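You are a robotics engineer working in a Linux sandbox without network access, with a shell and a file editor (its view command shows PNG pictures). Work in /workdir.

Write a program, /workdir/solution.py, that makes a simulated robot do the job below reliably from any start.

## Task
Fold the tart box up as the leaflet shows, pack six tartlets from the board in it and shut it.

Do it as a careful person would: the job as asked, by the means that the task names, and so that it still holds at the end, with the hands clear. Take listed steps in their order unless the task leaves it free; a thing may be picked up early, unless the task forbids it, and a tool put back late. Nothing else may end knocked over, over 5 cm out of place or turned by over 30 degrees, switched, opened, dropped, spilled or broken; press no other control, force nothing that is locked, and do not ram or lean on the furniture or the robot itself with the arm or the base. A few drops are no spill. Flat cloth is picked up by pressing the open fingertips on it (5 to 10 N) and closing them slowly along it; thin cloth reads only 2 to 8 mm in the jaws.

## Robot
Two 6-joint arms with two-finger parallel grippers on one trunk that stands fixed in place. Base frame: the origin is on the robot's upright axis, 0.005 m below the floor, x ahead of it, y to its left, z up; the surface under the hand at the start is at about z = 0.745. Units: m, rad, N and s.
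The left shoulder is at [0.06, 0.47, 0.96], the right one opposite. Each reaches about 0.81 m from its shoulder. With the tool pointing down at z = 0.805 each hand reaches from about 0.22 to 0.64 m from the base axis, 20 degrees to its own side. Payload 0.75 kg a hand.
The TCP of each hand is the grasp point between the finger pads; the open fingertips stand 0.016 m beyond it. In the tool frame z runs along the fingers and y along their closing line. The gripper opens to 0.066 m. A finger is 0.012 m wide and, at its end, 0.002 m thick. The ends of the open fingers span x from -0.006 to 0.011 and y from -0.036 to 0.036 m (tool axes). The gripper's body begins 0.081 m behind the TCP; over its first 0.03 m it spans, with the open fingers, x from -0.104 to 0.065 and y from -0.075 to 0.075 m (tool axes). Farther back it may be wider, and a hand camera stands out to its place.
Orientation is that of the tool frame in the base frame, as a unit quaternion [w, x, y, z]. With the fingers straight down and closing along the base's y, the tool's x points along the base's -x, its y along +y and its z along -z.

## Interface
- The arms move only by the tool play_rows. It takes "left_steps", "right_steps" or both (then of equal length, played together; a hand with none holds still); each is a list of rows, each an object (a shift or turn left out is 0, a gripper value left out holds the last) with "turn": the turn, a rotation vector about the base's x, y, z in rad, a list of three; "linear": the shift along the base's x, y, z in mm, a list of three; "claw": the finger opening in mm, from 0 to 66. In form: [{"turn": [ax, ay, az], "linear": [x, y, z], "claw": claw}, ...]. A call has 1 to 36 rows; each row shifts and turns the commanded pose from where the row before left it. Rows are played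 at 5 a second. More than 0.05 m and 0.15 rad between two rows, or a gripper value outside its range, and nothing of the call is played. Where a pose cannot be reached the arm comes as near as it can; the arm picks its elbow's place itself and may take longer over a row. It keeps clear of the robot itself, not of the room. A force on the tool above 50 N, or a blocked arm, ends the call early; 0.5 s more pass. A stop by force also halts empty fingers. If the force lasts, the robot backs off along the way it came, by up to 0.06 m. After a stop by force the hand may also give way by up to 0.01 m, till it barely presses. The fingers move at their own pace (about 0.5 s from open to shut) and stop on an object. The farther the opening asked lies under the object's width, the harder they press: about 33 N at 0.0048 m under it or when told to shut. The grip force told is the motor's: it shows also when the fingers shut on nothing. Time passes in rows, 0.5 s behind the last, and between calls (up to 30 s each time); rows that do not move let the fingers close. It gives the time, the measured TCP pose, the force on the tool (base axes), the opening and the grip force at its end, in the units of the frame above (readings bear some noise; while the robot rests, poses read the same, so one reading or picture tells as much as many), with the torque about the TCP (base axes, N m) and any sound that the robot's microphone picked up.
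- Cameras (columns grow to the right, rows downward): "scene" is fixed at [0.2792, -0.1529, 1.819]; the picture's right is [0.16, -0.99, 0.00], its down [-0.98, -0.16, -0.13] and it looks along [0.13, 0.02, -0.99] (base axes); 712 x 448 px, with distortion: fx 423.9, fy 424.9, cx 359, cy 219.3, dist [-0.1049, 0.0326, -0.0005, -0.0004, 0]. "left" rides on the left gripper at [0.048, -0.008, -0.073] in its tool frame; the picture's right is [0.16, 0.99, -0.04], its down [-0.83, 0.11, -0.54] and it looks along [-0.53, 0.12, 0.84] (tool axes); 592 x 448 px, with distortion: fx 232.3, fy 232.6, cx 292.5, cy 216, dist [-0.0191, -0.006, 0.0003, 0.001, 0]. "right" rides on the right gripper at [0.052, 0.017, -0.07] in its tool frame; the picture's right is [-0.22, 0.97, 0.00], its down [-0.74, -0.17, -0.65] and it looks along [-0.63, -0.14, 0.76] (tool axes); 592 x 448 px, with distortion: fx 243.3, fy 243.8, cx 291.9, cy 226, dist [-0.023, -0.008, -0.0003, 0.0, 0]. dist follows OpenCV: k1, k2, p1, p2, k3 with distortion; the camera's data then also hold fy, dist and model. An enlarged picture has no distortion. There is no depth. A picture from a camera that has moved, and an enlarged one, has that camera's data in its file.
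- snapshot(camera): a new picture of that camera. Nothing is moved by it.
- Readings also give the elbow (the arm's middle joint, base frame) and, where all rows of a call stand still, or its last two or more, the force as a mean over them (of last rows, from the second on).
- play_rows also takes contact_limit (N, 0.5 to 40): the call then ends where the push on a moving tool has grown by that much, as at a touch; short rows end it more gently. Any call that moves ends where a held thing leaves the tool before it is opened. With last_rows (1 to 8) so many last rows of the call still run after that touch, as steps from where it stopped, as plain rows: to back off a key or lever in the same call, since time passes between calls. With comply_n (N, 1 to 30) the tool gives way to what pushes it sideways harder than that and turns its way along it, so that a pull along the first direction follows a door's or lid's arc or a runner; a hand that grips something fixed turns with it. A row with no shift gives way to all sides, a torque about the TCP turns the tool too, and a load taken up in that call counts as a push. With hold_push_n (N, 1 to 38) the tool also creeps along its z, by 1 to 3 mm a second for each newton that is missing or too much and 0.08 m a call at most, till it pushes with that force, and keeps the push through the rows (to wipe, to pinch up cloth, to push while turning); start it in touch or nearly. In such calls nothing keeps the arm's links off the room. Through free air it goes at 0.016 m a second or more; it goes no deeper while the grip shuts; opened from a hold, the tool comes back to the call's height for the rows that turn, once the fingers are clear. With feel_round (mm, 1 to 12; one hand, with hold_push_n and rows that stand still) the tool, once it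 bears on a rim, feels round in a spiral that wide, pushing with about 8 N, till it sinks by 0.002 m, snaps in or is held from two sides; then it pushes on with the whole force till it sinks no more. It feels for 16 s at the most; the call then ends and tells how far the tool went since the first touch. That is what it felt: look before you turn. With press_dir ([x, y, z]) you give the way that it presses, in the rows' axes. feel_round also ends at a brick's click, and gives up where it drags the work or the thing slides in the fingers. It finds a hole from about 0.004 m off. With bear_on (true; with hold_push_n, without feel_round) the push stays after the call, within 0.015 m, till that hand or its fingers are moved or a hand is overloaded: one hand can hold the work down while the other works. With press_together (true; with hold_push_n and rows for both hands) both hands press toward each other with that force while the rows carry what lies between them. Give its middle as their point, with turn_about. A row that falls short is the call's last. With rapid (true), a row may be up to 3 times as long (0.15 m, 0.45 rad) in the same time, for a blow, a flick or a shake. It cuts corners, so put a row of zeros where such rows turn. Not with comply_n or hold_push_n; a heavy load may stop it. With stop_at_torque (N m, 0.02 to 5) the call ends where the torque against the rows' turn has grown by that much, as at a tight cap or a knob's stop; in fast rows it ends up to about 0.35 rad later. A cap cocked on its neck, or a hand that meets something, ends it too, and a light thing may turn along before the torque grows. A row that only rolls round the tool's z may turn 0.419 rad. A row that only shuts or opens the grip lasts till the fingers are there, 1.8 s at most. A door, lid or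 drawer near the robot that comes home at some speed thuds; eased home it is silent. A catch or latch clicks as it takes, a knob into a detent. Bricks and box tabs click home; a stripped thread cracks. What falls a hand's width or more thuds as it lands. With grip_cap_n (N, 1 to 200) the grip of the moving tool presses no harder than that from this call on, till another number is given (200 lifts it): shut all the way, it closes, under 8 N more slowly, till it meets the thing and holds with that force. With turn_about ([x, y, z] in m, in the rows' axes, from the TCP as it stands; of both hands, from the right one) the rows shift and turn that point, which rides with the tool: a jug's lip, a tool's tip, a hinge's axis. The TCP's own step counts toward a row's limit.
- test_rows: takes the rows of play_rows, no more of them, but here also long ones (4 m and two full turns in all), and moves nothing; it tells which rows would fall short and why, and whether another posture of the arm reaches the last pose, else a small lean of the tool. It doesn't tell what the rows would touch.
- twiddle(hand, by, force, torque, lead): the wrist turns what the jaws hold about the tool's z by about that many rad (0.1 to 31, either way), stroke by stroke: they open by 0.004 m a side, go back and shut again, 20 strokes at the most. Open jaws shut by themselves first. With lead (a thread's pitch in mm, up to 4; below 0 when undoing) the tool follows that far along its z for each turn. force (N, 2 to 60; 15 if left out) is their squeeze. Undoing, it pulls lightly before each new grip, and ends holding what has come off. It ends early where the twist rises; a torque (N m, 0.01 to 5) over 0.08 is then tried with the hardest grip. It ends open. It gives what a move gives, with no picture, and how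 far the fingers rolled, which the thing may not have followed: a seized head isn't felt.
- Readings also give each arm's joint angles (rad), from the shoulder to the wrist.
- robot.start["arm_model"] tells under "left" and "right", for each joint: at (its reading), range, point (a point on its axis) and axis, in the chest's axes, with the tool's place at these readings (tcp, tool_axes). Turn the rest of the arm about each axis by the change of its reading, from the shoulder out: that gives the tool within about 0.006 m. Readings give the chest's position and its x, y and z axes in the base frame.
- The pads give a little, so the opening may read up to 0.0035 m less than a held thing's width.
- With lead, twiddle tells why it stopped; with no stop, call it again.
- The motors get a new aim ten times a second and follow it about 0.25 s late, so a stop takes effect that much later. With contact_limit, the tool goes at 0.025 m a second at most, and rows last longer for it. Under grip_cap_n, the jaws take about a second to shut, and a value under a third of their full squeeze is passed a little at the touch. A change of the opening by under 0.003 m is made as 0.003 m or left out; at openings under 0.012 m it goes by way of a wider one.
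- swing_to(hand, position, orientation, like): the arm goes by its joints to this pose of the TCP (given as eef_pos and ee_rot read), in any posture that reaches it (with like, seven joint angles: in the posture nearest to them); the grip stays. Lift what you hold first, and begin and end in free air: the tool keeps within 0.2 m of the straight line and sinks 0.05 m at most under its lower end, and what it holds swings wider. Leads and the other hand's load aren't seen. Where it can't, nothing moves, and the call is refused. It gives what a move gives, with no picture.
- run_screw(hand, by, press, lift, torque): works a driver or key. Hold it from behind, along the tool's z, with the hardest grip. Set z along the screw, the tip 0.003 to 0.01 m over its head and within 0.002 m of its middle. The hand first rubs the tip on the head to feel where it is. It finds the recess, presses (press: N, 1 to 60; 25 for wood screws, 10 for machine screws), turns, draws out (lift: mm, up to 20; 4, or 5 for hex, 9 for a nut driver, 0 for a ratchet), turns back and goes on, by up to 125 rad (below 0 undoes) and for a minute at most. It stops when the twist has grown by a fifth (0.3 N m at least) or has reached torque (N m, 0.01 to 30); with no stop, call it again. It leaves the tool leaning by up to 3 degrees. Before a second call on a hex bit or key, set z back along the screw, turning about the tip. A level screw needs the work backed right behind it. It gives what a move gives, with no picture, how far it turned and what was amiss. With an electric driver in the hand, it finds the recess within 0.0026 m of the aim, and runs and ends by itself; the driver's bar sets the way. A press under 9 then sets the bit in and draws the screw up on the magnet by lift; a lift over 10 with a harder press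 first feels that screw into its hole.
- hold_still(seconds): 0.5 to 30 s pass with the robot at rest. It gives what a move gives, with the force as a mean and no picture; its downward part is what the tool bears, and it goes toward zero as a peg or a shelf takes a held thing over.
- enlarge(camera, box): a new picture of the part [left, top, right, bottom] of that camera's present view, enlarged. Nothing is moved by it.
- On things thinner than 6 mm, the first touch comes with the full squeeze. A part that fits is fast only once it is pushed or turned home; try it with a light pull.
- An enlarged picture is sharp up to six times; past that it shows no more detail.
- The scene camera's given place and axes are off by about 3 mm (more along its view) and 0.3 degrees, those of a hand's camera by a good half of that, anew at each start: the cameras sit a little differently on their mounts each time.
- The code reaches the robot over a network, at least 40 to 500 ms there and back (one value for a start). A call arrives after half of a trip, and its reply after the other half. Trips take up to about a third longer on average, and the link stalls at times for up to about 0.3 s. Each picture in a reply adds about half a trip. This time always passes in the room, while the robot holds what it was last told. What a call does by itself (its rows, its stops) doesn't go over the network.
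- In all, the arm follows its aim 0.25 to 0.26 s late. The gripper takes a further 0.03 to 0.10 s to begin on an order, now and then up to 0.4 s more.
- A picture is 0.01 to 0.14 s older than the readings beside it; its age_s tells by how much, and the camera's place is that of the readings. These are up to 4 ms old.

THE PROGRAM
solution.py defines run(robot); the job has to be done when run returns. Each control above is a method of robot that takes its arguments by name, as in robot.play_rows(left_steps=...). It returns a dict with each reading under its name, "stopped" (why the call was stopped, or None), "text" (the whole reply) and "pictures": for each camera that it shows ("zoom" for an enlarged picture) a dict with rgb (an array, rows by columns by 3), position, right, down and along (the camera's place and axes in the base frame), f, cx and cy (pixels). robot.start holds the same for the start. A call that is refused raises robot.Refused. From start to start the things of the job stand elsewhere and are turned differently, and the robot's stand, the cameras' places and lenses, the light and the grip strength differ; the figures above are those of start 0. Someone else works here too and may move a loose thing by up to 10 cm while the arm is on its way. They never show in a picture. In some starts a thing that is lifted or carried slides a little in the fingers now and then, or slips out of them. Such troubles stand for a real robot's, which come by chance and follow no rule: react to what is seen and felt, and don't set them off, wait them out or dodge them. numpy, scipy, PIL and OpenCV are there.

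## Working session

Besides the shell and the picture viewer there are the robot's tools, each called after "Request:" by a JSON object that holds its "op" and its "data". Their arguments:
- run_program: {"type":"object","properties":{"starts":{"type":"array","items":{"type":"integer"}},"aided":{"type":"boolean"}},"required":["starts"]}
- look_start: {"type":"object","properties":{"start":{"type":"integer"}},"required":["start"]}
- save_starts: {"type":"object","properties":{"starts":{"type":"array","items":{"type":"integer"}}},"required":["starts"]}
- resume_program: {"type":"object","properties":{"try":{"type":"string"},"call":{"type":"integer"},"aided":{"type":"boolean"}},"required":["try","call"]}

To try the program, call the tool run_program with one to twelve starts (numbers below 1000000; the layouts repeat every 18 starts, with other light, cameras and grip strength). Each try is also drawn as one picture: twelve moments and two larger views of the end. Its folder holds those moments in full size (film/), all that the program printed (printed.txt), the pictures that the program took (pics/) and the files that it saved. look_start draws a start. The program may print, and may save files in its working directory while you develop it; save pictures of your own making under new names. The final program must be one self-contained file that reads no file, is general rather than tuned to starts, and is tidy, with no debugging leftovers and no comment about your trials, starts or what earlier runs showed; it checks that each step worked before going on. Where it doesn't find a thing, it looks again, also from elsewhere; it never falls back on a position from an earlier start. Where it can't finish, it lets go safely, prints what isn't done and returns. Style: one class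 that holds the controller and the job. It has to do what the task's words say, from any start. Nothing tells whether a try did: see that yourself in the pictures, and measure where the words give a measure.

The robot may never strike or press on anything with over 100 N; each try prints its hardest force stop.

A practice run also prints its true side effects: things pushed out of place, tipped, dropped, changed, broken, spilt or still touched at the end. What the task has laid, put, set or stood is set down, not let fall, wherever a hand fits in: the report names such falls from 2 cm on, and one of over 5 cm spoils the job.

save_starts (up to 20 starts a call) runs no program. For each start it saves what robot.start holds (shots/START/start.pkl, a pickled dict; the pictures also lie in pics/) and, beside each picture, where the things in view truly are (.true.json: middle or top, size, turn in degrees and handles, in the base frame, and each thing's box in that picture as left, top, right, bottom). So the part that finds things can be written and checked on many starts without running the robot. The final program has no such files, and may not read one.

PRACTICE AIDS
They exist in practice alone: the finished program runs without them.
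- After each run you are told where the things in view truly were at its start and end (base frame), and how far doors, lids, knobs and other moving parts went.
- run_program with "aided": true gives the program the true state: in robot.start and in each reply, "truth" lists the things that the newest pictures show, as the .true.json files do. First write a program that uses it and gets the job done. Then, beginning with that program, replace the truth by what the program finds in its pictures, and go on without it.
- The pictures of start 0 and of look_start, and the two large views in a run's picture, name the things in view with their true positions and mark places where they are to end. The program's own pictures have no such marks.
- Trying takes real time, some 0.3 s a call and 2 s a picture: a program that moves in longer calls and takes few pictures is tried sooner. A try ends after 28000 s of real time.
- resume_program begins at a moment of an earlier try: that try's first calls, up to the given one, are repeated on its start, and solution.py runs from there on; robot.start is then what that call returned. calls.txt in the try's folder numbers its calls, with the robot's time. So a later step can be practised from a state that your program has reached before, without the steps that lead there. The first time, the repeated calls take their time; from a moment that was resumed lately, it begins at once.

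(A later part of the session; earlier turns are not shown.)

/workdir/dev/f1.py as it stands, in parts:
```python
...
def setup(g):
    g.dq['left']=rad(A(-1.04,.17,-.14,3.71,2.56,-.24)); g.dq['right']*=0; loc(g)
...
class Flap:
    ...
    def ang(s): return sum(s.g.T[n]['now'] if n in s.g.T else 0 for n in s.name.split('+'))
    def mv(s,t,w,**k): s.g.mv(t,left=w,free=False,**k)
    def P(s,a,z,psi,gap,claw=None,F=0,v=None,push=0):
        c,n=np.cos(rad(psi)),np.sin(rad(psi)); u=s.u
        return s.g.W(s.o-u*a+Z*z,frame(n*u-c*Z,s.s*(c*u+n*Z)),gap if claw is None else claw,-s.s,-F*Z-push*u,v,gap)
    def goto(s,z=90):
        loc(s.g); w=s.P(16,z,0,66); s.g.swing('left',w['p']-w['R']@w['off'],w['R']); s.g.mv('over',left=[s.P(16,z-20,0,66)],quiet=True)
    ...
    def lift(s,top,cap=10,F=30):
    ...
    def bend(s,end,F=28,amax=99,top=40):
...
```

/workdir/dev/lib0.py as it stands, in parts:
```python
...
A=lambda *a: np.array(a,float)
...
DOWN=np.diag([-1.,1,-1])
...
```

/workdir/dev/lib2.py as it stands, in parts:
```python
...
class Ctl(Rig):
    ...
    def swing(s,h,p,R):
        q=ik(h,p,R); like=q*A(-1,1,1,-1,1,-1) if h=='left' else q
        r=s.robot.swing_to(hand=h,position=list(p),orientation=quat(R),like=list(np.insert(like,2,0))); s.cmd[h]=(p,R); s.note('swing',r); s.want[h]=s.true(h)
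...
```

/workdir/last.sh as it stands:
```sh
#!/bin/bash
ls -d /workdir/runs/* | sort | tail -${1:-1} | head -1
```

Request:
{"op": "run_program", "data": {"starts": [12], "aided": true}}

```text
start 12: the program ran to its end; ended at 47 s after 25 calls; force stops 0; side effects: none; picture: runs/023_start12/film.png
truly, at the start (base frame, m): tart box middle [0.401, 0.203, 0.748], turned 17.0 degrees; tartlet middle [0.444, -0.282, 0.769], turned -179.0 degrees; tart box inside top [0.4, 0.205, 0.75], turned 17.0 degrees; tartlet middle [0.501, -0.198, 0.769], turned -59.0 degrees; tartlet middle [0.411, -0.204, 0.769], turned -67.0 degrees; tartlet middle [0.58, -0.148, 0.769], turned 57.0 degrees; tartlet middle [0.498, -0.091, 0.769], turned -15.0 degrees; tartlet middle [0.424, -0.144, 0.769], turned 8.0 degrees; tart box left front ear middle [0.319, 0.06, 0.748], turned to -0.0 degrees (shut 90.0, open 0.0); board middle [0.479, -0.18, 0.753], turned -45.0 degrees; tart box left side middle [0.286, 0.168, 0.748], turned to 0.0 degrees (shut 90.0, open 0.0); tart box front wall middle [0.433, 0.098, 0.748], turned to -0.0 degrees (shut 90.0, open 0.0); tart box wall top middle [0.441, 0.072, 0.748], turned to -0.0 degrees (shut 90.0, open 0.0); tart box inner wall middle [0.449, 0.047, 0.748], turned to 0.0 degrees (shut 90.0, open 0.0); tart box left back ear middle [0.254, 0.272, 0.748], turned to 0.0 degrees (shut 90.0, open 0.0); tart box right front ear middle [0.549, 0.131, 0.748], turned to -0.0 degrees (shut 90.0, open 0.0)
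truly, at the end (base frame, m): tart box middle [0.384, 0.201, 0.748], turned 16.0 degrees; tartlet middle [0.444, -0.282, 0.769], turned -179.0 degrees; tart box inside top [0.383, 0.202, 0.75], turned 16.0 degrees; tartlet middle [0.501, -0.198, 0.769], turned -59.0 degrees; tartlet middle [0.411, -0.204, 0.769], turned -67.0 degrees; tartlet middle [0.58, -0.148, 0.769], turned 57.0 degrees; tartlet middle [0.498, -0.091, 0.769], turned -15.0 degrees; tartlet middle [0.424, -0.144, 0.769], turned 8.0 degrees; tart box right side middle [0.494, 0.233, 0.763], turned to 40.4 degrees (shut 90.0, open 0.0); tart box right back ear middle [0.463, 0.338, 0.763], turned to 0.0 degrees (shut 90.0, open 0.0); tart box right front ear middle [0.525, 0.124, 0.763], turned to 0.0 degrees (shut 90.0, open 0.0); tart box back wall middle [0.353, 0.307, 0.748], turned to -0.0 degrees (shut 90.0, open 0.0); tart box front wall middle [0.414, 0.095, 0.748], turned to 0.0 degrees (shut 90.0, open 0.0); tart box wall top middle [0.422, 0.069, 0.748], turned to -0.0 degrees (shut 90.0, open 0.0); tart box inner wall middle [0.429, 0.044, 0.748], turned to 0.0 degrees (shut 90.0, open 0.0); tart box right lid wing middle [0.429, 0.441, 0.748], turned to 0.0 degrees (shut 90.0, open 0.0)
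truly, parts that move: tart box left front ear turns from 90 (shut) to 0 (open) degrees: -0 at the start, -0 to -0 on the way, -0 at the end; tart box left side turns from 90 (shut) to 0 (open) degrees: 0 at the start, 0 to 0 on the way, 0 at the end; tart box front wall turns from 90 (shut) to 0 (open) degrees: -0 at the start, -0 to 0.1 on the way, 0 at the end; tart box wall top turns from 90 (shut) to 0 (open) degrees: -0 at the start, -0 to -0 on the way, -0 at the end; tart box inner wall turns from 90 (shut) to 0 (open) degrees: 0 at the start, 0 to 0 on the way, 0 at the end; tart box left back ear turns from 90 (shut) to 0 (open) degrees: 0 at the start, 0 to 0 on the way, 0 at the end; tart box right front ear turns from 90 (shut) to 0 (open) degrees: -0 at the start, -0 to -0 on the way, 0 at the end; tart box right side turns from 90 (shut) to 0 (open) degrees: 0 at the start, 0 to 82.9 on the way, 40.4 at the end
```

```bash
cd /workdir && cat $(./last.sh)/out.txt
```

```text
5 press: L(80.2 -1.0 2.1) B(147.4 -0.8 -0.1) F(1.2 -1.1 27.8) g65.3/0 box[ 6 -5  1] y17 t0 
6 pinch: L(80.2 -1.2 2.1) B(144.0 -1.0 0.0) F(8.2 -7.2 26.0) g61.8/8 
7 roll: L(80.3 -1.4 2.3) B(124.3 -1.5 11.2) F(1.9 -3.0 28.6) g42.9/0 
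8 rel: L(81.1 0.2 8.0) B(149.0 0.1 8.3) F(-5.1 4.9 1.8) g65.9/0 box[ 5 -5  1] y17 t0 
10 press: L(80.2 -1.1 1.9) B(147.8 -0.7 -0.6) F(7.3 -7.4 33.4) g65.6/0 box[ 6 -5  1] y17 t0 
11 pinch: L(79.8 -1.1 2.2) B(144.4 -0.5 -0.1) F(10.6 -9.0 22.6) g62.7/9 
12 roll: L(79.5 -1.3 2.3) B(141.5 -0.8 15.5) F(11.0 -7.7 23.3) g61.4/10 rs=19.3
13 roll: L(79.7 -1.2 2.7) B(122.4 -1.3 27.5) F(9.0 -5.3 22.7) g47.4/0 rs=15.8
14 rel: L(81.7 0.4 10.7) B(149.3 0.2 10.7) F(-5.7 4.2 1.6) g65.6/0 rs=15.8
16 press: L(79.8 -0.9 1.9) B(147.0 -0.8 -0.3) F(7.5 -7.7 35.9) g65.3/0 rs=15.8
17 pinch: L(79.7 -0.9 2.4) B(141.4 -0.8 0.5) F(10.7 -8.9 24.2) g59.8/10 rs=16.3
18 roll: L(79.5 -1.1 2.5) B(137.7 -0.9 14.9) F(11.6 -9.2 23.7) g57.6/8 rs=35.5
19 roll: L(79.3 -1.3 2.9) B(126.8 -1.2 30.1) F(13.0 -9.2 21.1) g52.8/9 rs=59.7
20 rel: L(80.5 0.3 10.0) B(148.4 0.2 10.1) F(-4.6 4.6 2.0) g65.9/0 box[ 3 -4  1] y17 t0 rs=26.7
22 press: L(75.9 0.6 2.0) B(143.5 0.8 -0.5) F(8.2 -6.3 35.1) g65.6/0 box[ 6 -5  1] y17 t0 rs=26.7
23 pinch: L(76.0 0.6 2.3) B(128.9 1.0 -0.1) F(3.5 -1.6 25.4) g50.9/6 rs=43.4
24 roll: L(75.9 0.5 2.4) B(109.7 0.5 9.7) F(2.9 -3.2 27.9) g32.6/1 rs=82.9
25 rel: L(77.8 3.0 10.2) B(145.7 2.9 10.5) F(-4.5 5.0 1.9) g65.9/0 box[-6 -3  1] y16 t0 rs=40.4
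```

```bash
cd /workdir && ls && cat mk.sh && wc -l dev/*.py
```

```text
__pycache__
dev
last.sh
mk.sh
mont.py
pics
runs
shots
solution.py
start0
#!/bin/bash
cd /workdir; cat "$@" > solution.py; python3 -m py_compile solution.py
   15 dev/e1.py
   23 dev/e2.py
   24 dev/e3.py
   21 dev/e4.py
   12 dev/e5.py
   13 dev/e6.py
   49 dev/f1.py
   89 dev/lib0.py
   16 dev/lib1.py
   71 dev/lib2.py
   28 dev/sysid.py
   55 dev/vis0.py
  416 total
```

```bash
cd /workdir && cat dev/lib0.py dev/lib2.py dev/f1.py dev/e5.py
```

```text
import time, pickle
import numpy as np, cv2
from scipy.spatial.transform import Rotation as Rot
np.set_printoptions(suppress=True, linewidth=200, precision=4)
A=lambda *a: np.array(a,float)
def unit(v): v=np.asarray(v,float); return v/np.linalg.norm(v)
def rot(v): return Rot.from_rotvec(v).as_matrix()
def rotvec(R): return Rot.from_matrix(R).as_rotvec()
def rx(a): return rot([a,0,0])
def ry(a): return rot([0,a,0])
def rz(a): return rot([0,0,a])
def qmat(q): return Rot.from_quat([q[1],q[2],q[3],q[0]]).as_matrix()
rad=np.radians
DOWN=np.diag([-1.,1,-1])
def frame(z,y):
    z=unit(z); y=np.asarray(y,float); y=unit(y-z*(y@z)); return np.c_[np.cross(y,z),y,z]
SH={'left':A(0.06,0.47,0.96),'right':A(0.06,-0.47,0.96)}
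L1,L2,L3,OFF=0.30585,0.3,0.1998,0.196
LO=A(-3.054,-1.815,0.035,-3.054,-1.83,-3.054); HI=A(3.054,1.22,3.106,3.054,2.199,3.054)
def joints(h,r):
    q=np.array(r[h+'_joint angles'])[[0,1,3,4,5,6]]
    return q*A(-1,1,1,-1,1,-1) if h=='left' else q
def fk(h,q,full=False):
    R1=rz(q[0]); e=SH[h]+R1@ry(q[1]+OFF)@A(0,0,L1)
    R3=R1@ry(q[1]+q[2]); w=e+R3[:,2]*L2
    R4=R3@rz(q[3]); R=R4@ry(q[4])@rz(q[5]); p=w+R[:,2]*L3
    if full:
        ax=np.array([[0,0,1],R1[:,1],R1[:,1],R3[:,2],R4[:,1],R[:,2]]); pt=np.array([SH[h],SH[h],e,w,w,w])
        return p,R,e,w,np.r_[np.cross(ax,p-pt).T,ax.T]
    return p,R
def ik(h,p,R,flip=False):
    w=p-R[:,2]*L3-SH[h]; r=np.hypot(w[0],w[1]); d=np.linalg.norm(w)
    c=(d*d-L1*L1-L2*L2)/(2*L1*L2)
    if abs(c)>1: return None
    b=np.arccos(c); a=np.arctan2(r,w[2])-np.arctan2(L2*np.sin(b),L1+L2*c)
    q0=np.arctan2(w[1],w[0]); M=(rz(q0)@ry(a+b)).T@R; s=-1 if flip else 1
    return A(q0,a-OFF,b+OFF,np.arctan2(s*M[1,2],s*M[0,2]),s*np.arccos(np.clip(M[2,2],-1,1)),np.arctan2(s*M[2,1],-s*M[2,0]))
class Abort(Exception): pass
class Rig:
    def __init__(s,robot):
        s.robot=robot; s.r=robot.start; s.log=[]; s.T={}
        s.cmd={h:s.meas(h) for h in SH}; s.claw={h:s.r[h+'_finger_gap']*1000 for h in SH}
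        s.note('start',s.r)
    def meas(s,h): return np.array(s.r[h+'_eef_pos']),qmat(s.r[h+'_ee_rot'])
    def note(s,tag,r):
        if 'time' in r: s.r=r
        s.fresh=set()
        for t in r.get('truth',[]): n=t['name'].replace('tart box ',''); s.T[n]=t; s.fresh.add(n)
        d={k:v for k,v in r.items() if k!='pictures'}; d['tag']=tag; d['cmd']=dict(s.cmd)
        d['pictures']=r.get('pictures',{}); s.log.append(d)
    def save(s): pickle.dump(s.log,open('log.pkl','wb'))
    def rows(s,h,way,v=0.02,w=0.12):
        out=[]
        for wp in way:
            p,R=wp[:2]; p0,R0=s.cmd[h]
            p=p0 if p is None else np.asarray(p,float); R=R0 if R is None else R
            d=p-p0; t=rotvec(R@R0.T); n=int(max(1,np.ceil(np.linalg.norm(d)/v),np.ceil(np.linalg.norm(t)/w)))
            for i in range(n):
                row={'linear':list(d/n*1000),'turn':list(t/n)}
                if len(wp)>2 and wp[2]!=s.claw[h]: row['claw']=s.claw[h]=float(wp[2])
                out.append(row)
            s.cmd[h]=(p,R)
        return out
    def go(s,tag='',left=None,right=None,v=0.02,w=0.12,quiet=False,**k):
        rows={h:s.rows(h,x,v,w) for h,x in (('left',left),('right',right)) if x is not None}
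        n=max(map(len,rows.values()))
        for x in rows.values(): x+=[{'linear':[0,0,0]}]*(n-len(x))
        for i in range(0,n,36):
            r=s.robot.play_rows(**{h+'_steps':x[i:i+36] for h,x in rows.items()},**k); s.note(tag,r)
            extra=[l for l in r['text'].split('\n') if not l.startswith(('time','left_','right_','chest','left joints','right joints','stops so far'))]
            if extra: print('  !!',[e[:170] for e in extra])
            if 'out of reach' in r['text'] or r['stopped']: s.show(tag,rows.keys()); raise Abort()
        if not quiet: s.show(tag,rows.keys())
    def show(s,tag,hs):
        o='%d %s:'%(len(s.log)-1,tag)
        for h in hs:
            p,R=s.meas(h); o+=' %s p%s e%s F%s g%.1f'%(h[0],np.round(p*1000,1),np.round((p-s.cmd[h][0])*1000,1),s.r[h+'_contact_force'],s.r[h+'_finger_gap']*1000)
        if 'tart box' in s.T:
            b=s.T['tart box']; o+=' box%s y%g t%g'%(b['centre'],b['yaw'],b['tilt'])
        o+=' '+' '.join('%s=%g'%(''.join(w[0] for w in n.split()),t['now']) for n,t in s.T.items() if n in s.fresh and abs(t.get('now',0))>0.6)
        print(o)
    def snap(s,c,tag=''): r=s.robot.snapshot(camera=c); s.note(tag,r); return r['pictures'][c]
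    def zoom(s,c,box,tag=''): r=s.robot.enlarge(camera=c,box=[int(b) for b in box]); s.note(tag,r); return r['pictures']['zoom']
    def boxframe(s):
        b=s.T['tart box']; c=np.array(b['centre']); c[2]=b['foot_top_z'][0]; return c,rz(rad(b['yaw']))
def run(robot):
    g=Rig(robot)
    try: exp(g)
    finally: g.save()
import builtins
_f=open('out.txt','w')
def print(*a): builtins.print(*a,file=_f,flush=True)
def dirv(az,el): return A(np.cos(rad(az))*np.cos(rad(el)),np.sin(rad(az))*np.cos(rad(el)),-np.sin(rad(el)))
def quat(R): q=Rot.from_matrix(R).as_quat(); return [q[3],q[0],q[1],q[2]]
DEAD=A(3.8,12.5,8.5,3,2.5,5)/1000; STIFF=A(90,235,220,70,130,25)
def near(h,p,R,q0):
    c=[ik(h,p,R,f) for f in (False,True)]
    assert c[0] is not None,('unreachable',h,p)
    return min(c,key=lambda q:abs(q-q0).sum())
def sag(h,q):
    p,R,e,w,J=fk(h,q,True); t=lambda d: np.cross(d,A(0,0,-1))@J[3:]
    return (t((e-SH[h])/L1)*A(0,13,0,0,0,0)+t((w-e)/L2)*A(0,9,10,0,0,0)+t(R[:,2])*A(0,3,3,6,6,0)+A(0,0,3,0,2,0))/1000
class Ctl(Rig):
    def __init__(s,robot):
        super().__init__(robot)
        s.dq={'left':rad(A(1.15,.95,-1.85,-1.1,3.3,2.0)),'right':rad(A(-.5,.95,-1.75,.25,1.15,.3))}
        s.lean={h:np.zeros(6) for h in SH}; s.bias={h:np.zeros(6) for h in SH}; s.push={h:np.zeros(3) for h in SH}
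        s.want={h:s.true(h) for h in SH}; s.off={h:np.zeros(3) for h in SH}
        s.c,s.R=s.boxframe()
    def motors(s,h): return near(h,*s.meas(h),joints(h,s.r))
    def true(s,h): return fk(h,s.motors(h)+s.dq[h])
    def swing(s,h,p,R):
        q=ik(h,p,R); like=q*A(-1,1,1,-1,1,-1) if h=='left' else q
        r=s.robot.swing_to(hand=h,position=list(p),orientation=quat(R),like=list(np.insert(like,2,0))); s.cmd[h]=(p,R); s.note('swing',r); s.want[h]=s.true(h)
    def W(s,tip,Rb,claw=0,side=0,F=(0,0,0),v=None,gap=None):
        R=s.R@Rb; off=A(3,side*((claw if gap is None else gap)/2+1),16)/1000
        return dict(p=s.c+s.R@np.asarray(tip,float)/1000,R=R,off=off,claw=claw,F=s.R@np.asarray(F,float),v=v)
    def rows(s,h,way,v=0.02,w=0.1):
        out=[]; qm=s.motors(h); p0,R0=s.want[h]
        q0=near(h,s.true(h)[0] if not s.push[h].any() else p0,R0,qm+s.dq[h])
        for wp in way:
            p0,R0=s.want[h]; off=wp['off']; a=p0+R0@off; d=wp['p']-a; t=rotvec(wp['R']@R0.T)
            n=int(max(1,np.ceil(np.linalg.norm(d)/(wp['v'] or v)),np.ceil(np.linalg.norm(t)/w)))
            for u in np.arange(1,n+1)/n:
                R=rot(t*u)@R0; q=near(h,a+d*u-R@off,R,q0); F=s.push[h]+(wp['F']-s.push[h])*u
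                s.lean[h]=np.clip(s.lean[h]+(q-q0)/.002,-1,1); q0=q
                J=fk(h,q,True)[4]
                pc,Rc=fk(h,q-s.dq[h]-sag(h,q)+DEAD*s.lean[h]+J[:3].T@F/STIFF)
                pc=pc+s.bias[h][:3]; Rc=rot(s.bias[h][3:])@Rc
                out+=Rig.rows(s,h,[(pc,Rc,wp['claw'])],.049,.149)
            s.want[h]=(wp['p']-wp['R']@off,wp['R']); s.push[h]=wp['F']; s.off[h]=off
        return out
    def err(s,h):
        p,R=s.true(h); return np.r_[p-s.want[h][0],rotvec(R@s.want[h][1].T)]
    def mv(s,tag,left=None,right=None,free=True,tol=None,**k):
        s.go(tag,left,right,**k)
        ways={h:x for h,x in(('left',left),('right',right)) if x}
        for i in range(4):
            if not free: return
            for h in ways: s.bias[h]-=s.err(h)*A(.6,.6,.6,.3,.3,.3)
            if i==3 or tol is None or max(np.linalg.norm(s.err(h)[:3]) for h in ways)<tol/1000: return
            s.go(' settle',**{h:x[-1:] for h,x in ways.items()},**k)
    def show(s,tag,hs):
        o='%d %s:'%(len(s.log)-1,tag)
        for h in hs:
            p,R=s.true(h); f=lambda a:'('+' '.join('%.1f'%x for x in a)+')'
            gp=s.r[h+'_finger_gap']; sd=np.sign(s.off[h][1]); tp=lambda k:f((p+R@A(.003,k*(gp/2+.001),.016)-s.c)@s.R*1000)
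            o+=' %s%s%s F%s g%.1f/%.0f'%(h[0].upper(),tp(sd),' B'+tp(-sd) if sd else '',f(s.r[h+'_contact_force']@s.R),gp*1000,s.r[h+'_grip_force'])
        if 'tart box' in s.fresh:
            b=s.T['tart box']; t=' box%s y%g t%g'%(np.round((b['centre']-s.c)@s.R*1000).astype(int),b['yaw'],b['tilt'])
            if t!=getattr(s,'lastbox',''): o+=t
            s.lastbox=t
        o+=' '+' '.join('%s=%g'%(''.join(w[0] for w in n.split()),t['now']) for n,t in s.T.items() if n in s.fresh and abs(t.get('now',0))>0.6)
        print(o)
    def wait(s,t): s.note('w',s.robot.hold_still(seconds=t)); s.show('wait',[])
def run(robot):
    g=Ctl(robot)
    try: exp(g)
    except Abort: print('ABORT')
    finally: g.save()
Z=A(0,0,1)
def setup(g):
    g.dq['left']=rad(A(-1.04,.17,-.14,3.71,2.56,-.24)); g.dq['right']*=0; loc(g)
def loc(g):
    b=g.T['tart box']; g.c=A(*b['centre'][:2],.747)+A(-7.5,2.8,-.4)/1000; g.R=rz(rad(b['yaw']+.3))
class Flap:
    def __init__(s,g,name,o,u,L,sg):
        s.g,s.name,s.o,s.u,s.L,s.s=g,name,A(*o),A(*u),L,sg
    def gp(s): return s.g.r['left_finger_gap']*1000
    def ang(s): return sum(s.g.T[n]['now'] if n in s.g.T else 0 for n in s.name.split('+'))
    def mv(s,t,w,**k): s.g.mv(t,left=w,free=False,**k)
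    def P(s,a,z,psi,gap,claw=None,F=0,v=None,push=0):
        c,n=np.cos(rad(psi)),np.sin(rad(psi)); u=s.u
        return s.g.W(s.o-u*a+Z*z,frame(n*u-c*Z,s.s*(c*u+n*Z)),gap if claw is None else claw,-s.s,-F*Z-push*u,v,gap)
    def goto(s,z=90):
        loc(s.g); w=s.P(16,z,0,66); s.g.swing('left',w['p']-w['R']@w['off'],w['R']); s.g.mv('over',left=[s.P(16,z-20,0,66)],quiet=True)
    def press(s,a,psi,F):
        P=s.P; loc(s.g)
        s.g.mv('over',left=[P(a,9,psi,66)],quiet=True)
        s.mv('press',[P(a,3.2,psi,66,v=.005)]+[P(a,3.2,psi,66,F=F*k/3) for k in(1,2,3)])
    def stick(s,a,th,hB):
        e=A(a+s.L*np.cos(rad(th)),s.L*np.sin(rad(th))-2.7); gap=np.sqrt(e@e-hB*hB)
        return np.degrees(np.arctan2(e[1],e[0])-np.arctan2(hB,gap)),gap-1
    def slide(s,a,th,psi):
        t,p=rad(th),rad(psi); r=np.linspace(0,s.L,200)[:,None]
        Q=r*A(np.cos(t),np.sin(t))+1.6*A(np.sin(t),-np.cos(t))+A(a,-2)
        ok=Q@A(-np.sin(p),np.cos(p))>=0
        return max((Q[ok]@A(np.cos(p),np.sin(p))).max()-1,0) if ok.any() else 0
    def release(s,a,psi):
        P=s.P; g0=s.gp(); n=int((66-g0)/8)+1
        s.mv('rel',[P(a,3.2,psi,g0+2,min(g0+5,66),F=14)]*2+[P(a,6,psi,x) for x in np.linspace(min(g0+5,66),66,n+1)]+[P(a,9,0,66)])
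    def lift(s,top,cap=10,F=30):
        P=s.P; th0=s.ang(); a=63.5-s.L*np.cos(rad(th0))-2*np.sin(rad(th0)); s.press(a,-1.7,F)
        hB=max(s.L*np.sin(rad(th0))-.7,0)
        s.mv('pinch',[P(a,3.2,-1.7,s.stick(a,th0,hB)[1],0,F=F,push=2)]*7,grip_cap_n=cap)
        way=[s.stick(a,th,hB) for th in np.arange(th0+2,90,3)]; way=[w for w in way if w[0]<top]
        for part in (way[:len(way)//2],way[len(way)//2:]):
            s.mv('roll',[P(a,3.2,*w,0,F=F,push=2+w[0]/7) for w in part]); psi,gap=part[-1]
            if s.gp()<gap-10: break
        s.release(a,psi)
    def bend(s,end,F=28,amax=99,top=40):
        P=s.P; th0=s.ang(); a=min(60-s.L*np.cos(rad(th0)),amax); s.press(a,0,F)
        way=[(0,66,th0)]
        for th in np.arange(th0,end+.1,.5):
            psi=np.clip((th-65)*.75,0,top); gap=min(s.slide(a,th,psi),way[-1][1])
            if way[-1][1]-gap>=3 or psi-way[-1][0]>4 or th>end-.4: way.append((psi,gap,th))
        for part in np.array_split(way[1:],3):
            s.mv('bend%d'%part[-1][2],[P(a,3.2,p,x,F=F,push=np.interp(th,[30,125,175],[2,7,2])) for p,x,th in part],grip_cap_n=200)
        s.release(a,way[-1][0])
def exp(g):
    setup(g); g.swing('right',A(.35,-.4,.95),DOWN)
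    for sx,name in ((1,'right side'),(-1,'left side')):
        f=Flap(g,name,(96.5*sx,0,0),(sx,0,0),47.2,sx); f.goto()
        for k in range(4):
            if f.ang()>27: break
            f.lift(31)
        else: return
        f.bend(125)
        if f.ang()<50: return
        f.bend(168)
        f.mv('up',[f.P(40,100,0,66)])
```

```bash
cd /workdir && ls runs/023* runs/023*/film pics shots/12/pics; cat runs/023*/out.txt | tail -40; cat dev/vis0.py
```

```text
pics:

runs/023_start12:
calls.txt
film
film.png
log.pkl
out.txt
pics
printed.txt
solution.py

runs/023_start12/film:
00_0s.png
01_6s.png
02_6s.png
03_12s.png
04_19s.png
05_26s.png
06_26s.png
07_33s.png
08_38s.png
09_45s.png
10_45s.png
11_47s.png

shots/12/pics:
000_left.json
000_left.png
000_left.true.json
000_right.json
000_right.png
000_right.true.json
000_scene.json
000_scene.png
000_scene.true.json
5 press: L(80.2 -1.0 2.1) B(147.4 -0.8 -0.1) F(1.2 -1.1 27.8) g65.3/0 box[ 6 -5  1] y17 t0 
6 pinch: L(80.2 -1.2 2.1) B(144.0 -1.0 0.0) F(8.2 -7.2 26.0) g61.8/8 
7 roll: L(80.3 -1.4 2.3) B(124.3 -1.5 11.2) F(1.9 -3.0 28.6) g42.9/0 
8 rel: L(81.1 0.2 8.0) B(149.0 0.1 8.3) F(-5.1 4.9 1.8) g65.9/0 box[ 5 -5  1] y17 t0 
10 press: L(80.2 -1.1 1.9) B(147.8 -0.7 -0.6) F(7.3 -7.4 33.4) g65.6/0 box[ 6 -5  1] y17 t0 
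11 pinch: L(79.8 -1.1 2.2) B(144.4 -0.5 -0.1) F(10.6 -9.0 22.6) g62.7/9 
12 roll: L(79.5 -1.3 2.3) B(141.5 -0.8 15.5) F(11.0 -7.7 23.3) g61.4/10 rs=19.3
13 roll: L(79.7 -1.2 2.7) B(122.4 -1.3 27.5) F(9.0 -5.3 22.7) g47.4/0 rs=15.8
14 rel: L(81.7 0.4 10.7) B(149.3 0.2 10.7) F(-5.7 4.2 1.6) g65.6/0 rs=15.8
16 press: L(79.8 -0.9 1.9) B(147.0 -0.8 -0.3) F(7.5 -7.7 35.9) g65.3/0 rs=15.8
17 pinch: L(79.7 -0.9 2.4) B(141.4 -0.8 0.5) F(10.7 -8.9 24.2) g59.8/10 rs=16.3
18 roll: L(79.5 -1.1 2.5) B(137.7 -0.9 14.9) F(11.6 -9.2 23.7) g57.6/8 rs=35.5
19 roll: L(79.3 -1.3 2.9) B(126.8 -1.2 30.1) F(13.0 -9.2 21.1) g52.8/9 rs=59.7
20 rel: L(80.5 0.3 10.0) B(148.4 0.2 10.1) F(-4.6 4.6 2.0) g65.9/0 box[ 3 -4  1] y17 t0 rs=26.7
22 press: L(75.9 0.6 2.0) B(143.5 0.8 -0.5) F(8.2 -6.3 35.1) g65.6/0 box[ 6 -5  1] y17 t0 rs=26.7
23 pinch: L(76.0 0.6 2.3) B(128.9 1.0 -0.1) F(3.5 -1.6 25.4) g50.9/6 rs=43.4
24 roll: L(75.9 0.5 2.4) B(109.7 0.5 9.7) F(2.9 -3.2 27.9) g32.6/1 rs=82.9
25 rel: L(77.8 3.0 10.2) B(145.7 2.9 10.5) F(-4.5 5.0 1.9) g65.9/0 box[-6 -3  1] y16 t0 rs=40.4
import numpy as np, cv2, pickle
def proj(pic,P):
    d=np.asarray(P,float)-np.asarray(pic['position']); z=d@np.asarray(pic['along'])
    x=d@np.asarray(pic['right'])/z; y=d@np.asarray(pic['down'])/z
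    k=pic.get('dist')
    if k is not None:
        r2=x*x+y*y; f=1+k[0]*r2+k[1]*r2*r2+k[4]*r2**3
        x,y=x*f+2*k[2]*x*y+k[3]*(r2+2*x*x),y*f+k[2]*(r2+2*y*y)+2*k[3]*x*y
    return np.stack([pic['cx']+pic['f']*x,pic['cy']+pic.get('fy',pic['f'])*y],-1)
def ortho(pic,c,R,xr,yr,z,res):
    X,Y=np.meshgrid(np.arange(xr[0],xr[1],res),np.arange(yr[0],yr[1],res),indexing='ij')
    P=np.stack([X,Y,np.full_like(X,z)],-1)@R.T+c
    uv=proj(pic,P).astype(np.float32)
    return cv2.remap(pic['rgb'],uv[...,0],uv[...,1],cv2.INTER_LINEAR)
from scipy.spatial.transform import Rotation as Rot
HALF=[(35.5,-185.3),(38,-188.3),(68.5,-188.3),(71,-185.3),(90.8,-185.3),(93.8,-134.5),(100.3,-134.5),(100.3,-143),(131.4,-143),(141.7,-123.2),(141.7,-83.5),(143.7,-83.5),(143.7,83.7),(141.7,83.7),(141.7,117.8),(131.5,138),(100.3,138),(100,142),(107,146.7),(115,155),(123.3,167.5),(131.3,183.5),(131.3,275),(93,290.5),(92.7,297.3),(87.6,297.3),(75.3,336)]
OUT=np.array(HALF+[(-x,y) for x,y in HALF[::-1]])/1000
def samples(poly,step=0.004):
    P=[];T=[]
    for a,b in zip(poly,np.roll(poly,-1,0)):
        l=np.linalg.norm(b-a)
        if l<0.006: continue
        n=int(l/step)
        for t in (np.arange(n)+.5)/n: P.append(a+(b-a)*t);T.append((b-a)/l)
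    return np.array(P),np.array(T)
def moved(pic,d,piv):
    R=Rot.from_rotvec(d[3:]).as_matrix(); q=dict(pic)
    q['position']=piv+R@(pic['position']-piv)+d[:3]
    for k in('right','down','along'): q[k]=R@pic[k]
    return q
def fitcam(pic,c,R,piv,d0=None,ranges=(30,20,12,8,5,3,3),dbg=None):
    P,T=samples(OUT); N=np.c_[T[:,1],-T[:,0],0*T[:,0]]@R.T
    P=np.c_[P,np.full(len(P),.003)]@R.T+c; T=np.c_[T,0*T[:,0]]@R.T
    im=pic['rgb'].astype(np.float32); red=cv2.GaussianBlur(im[...,0],(0,0),.8); dark=cv2.dilate((im[...,1]<70).astype(np.uint8),np.ones((1,1)))
    dark=cv2.dilate(cv2.morphologyEx(dark,cv2.MORPH_OPEN,np.ones((5,5))),np.ones((9,9))).astype(np.float32)
    d=np.zeros(6) if d0 is None else d0.copy(); H,W=red.shape
    for rg in ranges:
        q=moved(pic,d,piv); ok=((P-q['position'])@q['along']>0.03)&((P-q['position'])@q['along']>.5*np.linalg.norm(P-q['position'],axis=1))
        uv=proj(q,P); t=proj(q,P+T*.001)-uv; t/=np.linalg.norm(t,axis=1)[:,None]; n=np.c_[t[:,1],-t[:,0]]
        n*=np.sign(((proj(q,P+N*.001)-uv)*n).sum(1))[:,None]
        s=np.arange(-rg,rg+.01,.25); G=(uv[:,None]+n[:,None]*s[None,:,None]).astype(np.float32)
        f=lambda I,o: cv2.remap(I,G[...,0]+np.float32(o*n[:,:1]),G[...,1]+np.float32(o*n[:,1:]),cv2.INTER_LINEAR,borderValue=0,borderMode=cv2.BORDER_REPLICATE)
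        e=(f(red,-1)-f(red,1))*(f(dark,0)<.1)*(f(red,-2)>140)
        j=e.argmax(1); ok&=(e.max(1)>20)&(uv[:,0]>3)&(uv[:,0]<W-4)&(uv[:,1]>3)&(uv[:,1]<H-4)
        tgt=uv+n*s[j][:,None]
        for it in range(4):
            res=lambda dd:((proj(moved(pic,dd,piv),P[ok])-tgt[ok])*n[ok]).sum(1)
            r=res(d); J=np.stack([(res(d+1e-5*np.eye(6)[k])-r)/1e-5 for k in range(6)],1)
            w=1/(1+(r/(rg/4))**2)**2; Pr=np.diag([1/.02**2]*3+[1/.1**2]*3)
            d-=np.linalg.solve(J.T@(J*w[:,None])+Pr,J.T@(w*r)+Pr@d)
    if dbg is not None:
        o=pic['rgb'].copy()
        for u in proj(moved(pic,d,piv),P[ok]): cv2.circle(o,(int(u[0]),int(u[1])),1,(255,0,0),-1)
        dbg.append(o)
    return d,int((abs(r)<1).sum()),np.median(abs(r))
```

View /workdir/start0/pics/000_scene.png

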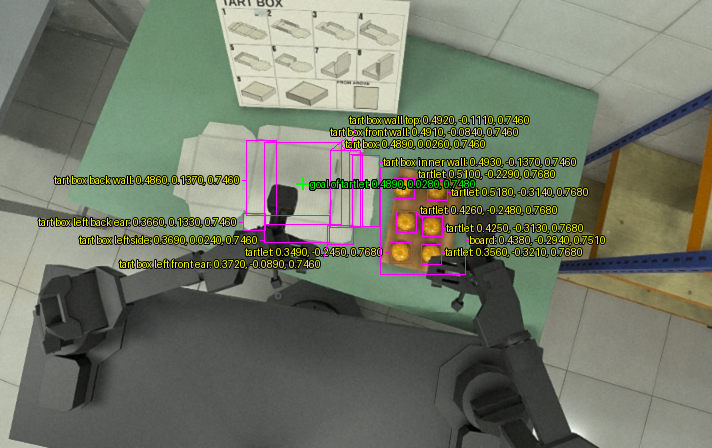

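```bash
cd /workdir && cat > dev/e5.py <<'E'
def exp(g):
    setup(g); g.swing('right',A(.35,-.4,.95),DOWN)
    for sx,name in ((1,'right side'),(-1,'left side')):
        f=Flap(g,name,(96.5*sx,0,0),(sx,0,0),47.2,sx); f.goto()
        for k in range(5):
            if f.ang()>24: break
            f.lift(33,cap=11.5)
        f.bend(125)
        if f.ang()<50: return
        f.bend(168)
        f.mv('up',[f.P(40,100,0,66)])
E
./mk.sh dev/lib0.py dev/lib2.py dev/f1.py dev/e5.py
```

```text
(no output)
```

Request:
{"op": "run_program", "data": {"starts": [12], "aided": true}}

```text
start 12: the program ran to its end; ended at 69 s after 37 calls; force stops 0; side effects: tart box is still touched; picture: runs/024_start12/film.png
truly, at the start (base frame, m): tart box middle [0.401, 0.203, 0.748], turned 17.0 degrees; tartlet middle [0.444, -0.282, 0.769], turned -179.0 degrees; tart box inside top [0.4, 0.205, 0.75], turned 17.0 degrees; tartlet middle [0.501, -0.198, 0.769], turned -59.0 degrees; tartlet middle [0.411, -0.204, 0.769], turned -67.0 degrees; tartlet middle [0.58, -0.148, 0.769], turned 57.0 degrees; tartlet middle [0.498, -0.091, 0.769], turned -15.0 degrees; tartlet middle [0.424, -0.144, 0.769], turned 8.0 degrees; tart box left front ear middle [0.319, 0.06, 0.748], turned to -0.0 degrees (shut 90.0, open 0.0); board middle [0.479, -0.18, 0.753], turned -45.0 degrees; tart box left side middle [0.286, 0.168, 0.748], turned to 0.0 degrees (shut 90.0, open 0.0); tart box front wall middle [0.433, 0.098, 0.748], turned to -0.0 degrees (shut 90.0, open 0.0); tart box wall top middle [0.441, 0.072, 0.748], turned to -0.0 degrees (shut 90.0, open 0.0); tart box inner wall middle [0.449, 0.047, 0.748], turned to 0.0 degrees (shut 90.0, open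 0.0); tart box left back ear middle [0.254, 0.272, 0.748], turned to 0.0 degrees (shut 90.0, open 0.0); tart box right front ear middle [0.549, 0.131, 0.748], turned to -0.0 degrees (shut 90.0, open 0.0)
truly, at the end (base frame, m): tart box middle [0.362, 0.196, 0.748], turned 15.0 degrees; tartlet middle [0.444, -0.282, 0.769], turned -179.0 degrees; tart box inside top [0.361, 0.198, 0.75], turned 15.0 degrees; tartlet middle [0.501, -0.198, 0.769], turned -59.0 degrees; tartlet middle [0.411, -0.204, 0.769], turned -67.0 degrees; tartlet middle [0.58, -0.148, 0.769], turned 57.0 degrees; tartlet middle [0.498, -0.091, 0.769], turned -15.0 degrees; tartlet middle [0.424, -0.144, 0.769], turned 8.0 degrees; tart box left side middle [0.245, 0.166, 0.748], turned to 0.0 degrees (shut 90.0, open 0.0); tart box left front ear middle [0.274, 0.057, 0.748], turned to 0.0 degrees (shut 90.0, open 0.0); tart box left back ear middle [0.218, 0.272, 0.748], turned to 0.2 degrees (shut 90.0, open 0.0); tart box front wall middle [0.389, 0.09, 0.748], turned to 0.1 degrees (shut 90.0, open 0.0); tart box back wall middle [0.334, 0.303, 0.748], turned to 0.0 degrees (shut 90.0, open 0.0); tart box wall top middle [0.396, 0.064, 0.748], turned to 0.0 degrees (shut 90.0, open 0.0); tart box inner wall middle [0.403, 0.038, 0.748], turned to -0.0 degrees (shut 90.0, open 0.0); tart box right side middle [0.46, 0.222, 0.771], turned to 78.4 degrees (shut 90.0, open 0.0)
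truly, parts that move: tart box left front ear turns from 90 (shut) to 0 (open) degrees: -0 at the start, -0 to -0 on the way, 0 at the end; tart box left side turns from 90 (shut) to 0 (open) degrees: 0 at the start, 0 to 0 on the way, 0 at the end; tart box front wall turns from 90 (shut) to 0 (open) degrees: -0 at the start, -0 to 0.2 on the way, 0.1 at the end; tart box wall top turns from 90 (shut) to 0 (open) degrees: -0 at the start, -0 to -0 on the way, 0 at the end; tart box inner wall turns from 90 (shut) to 0 (open) degrees: 0 at the start, 0 to 0 on the way, -0 at the end; tart box left back ear turns from 90 (shut) to 0 (open) degrees: 0 at the start, 0 to 0.2 on the way, 0.2 at the end; tart box right front ear turns from 90 (shut) to 0 (open) degrees: -0 at the start, -18.7 to -0 on the way, -5.8 at the end; tart box right side turns from 90 (shut) to 0 (open) degrees: 0 at the start, 0 to 145.1 on the way, 78.4 at the end
```

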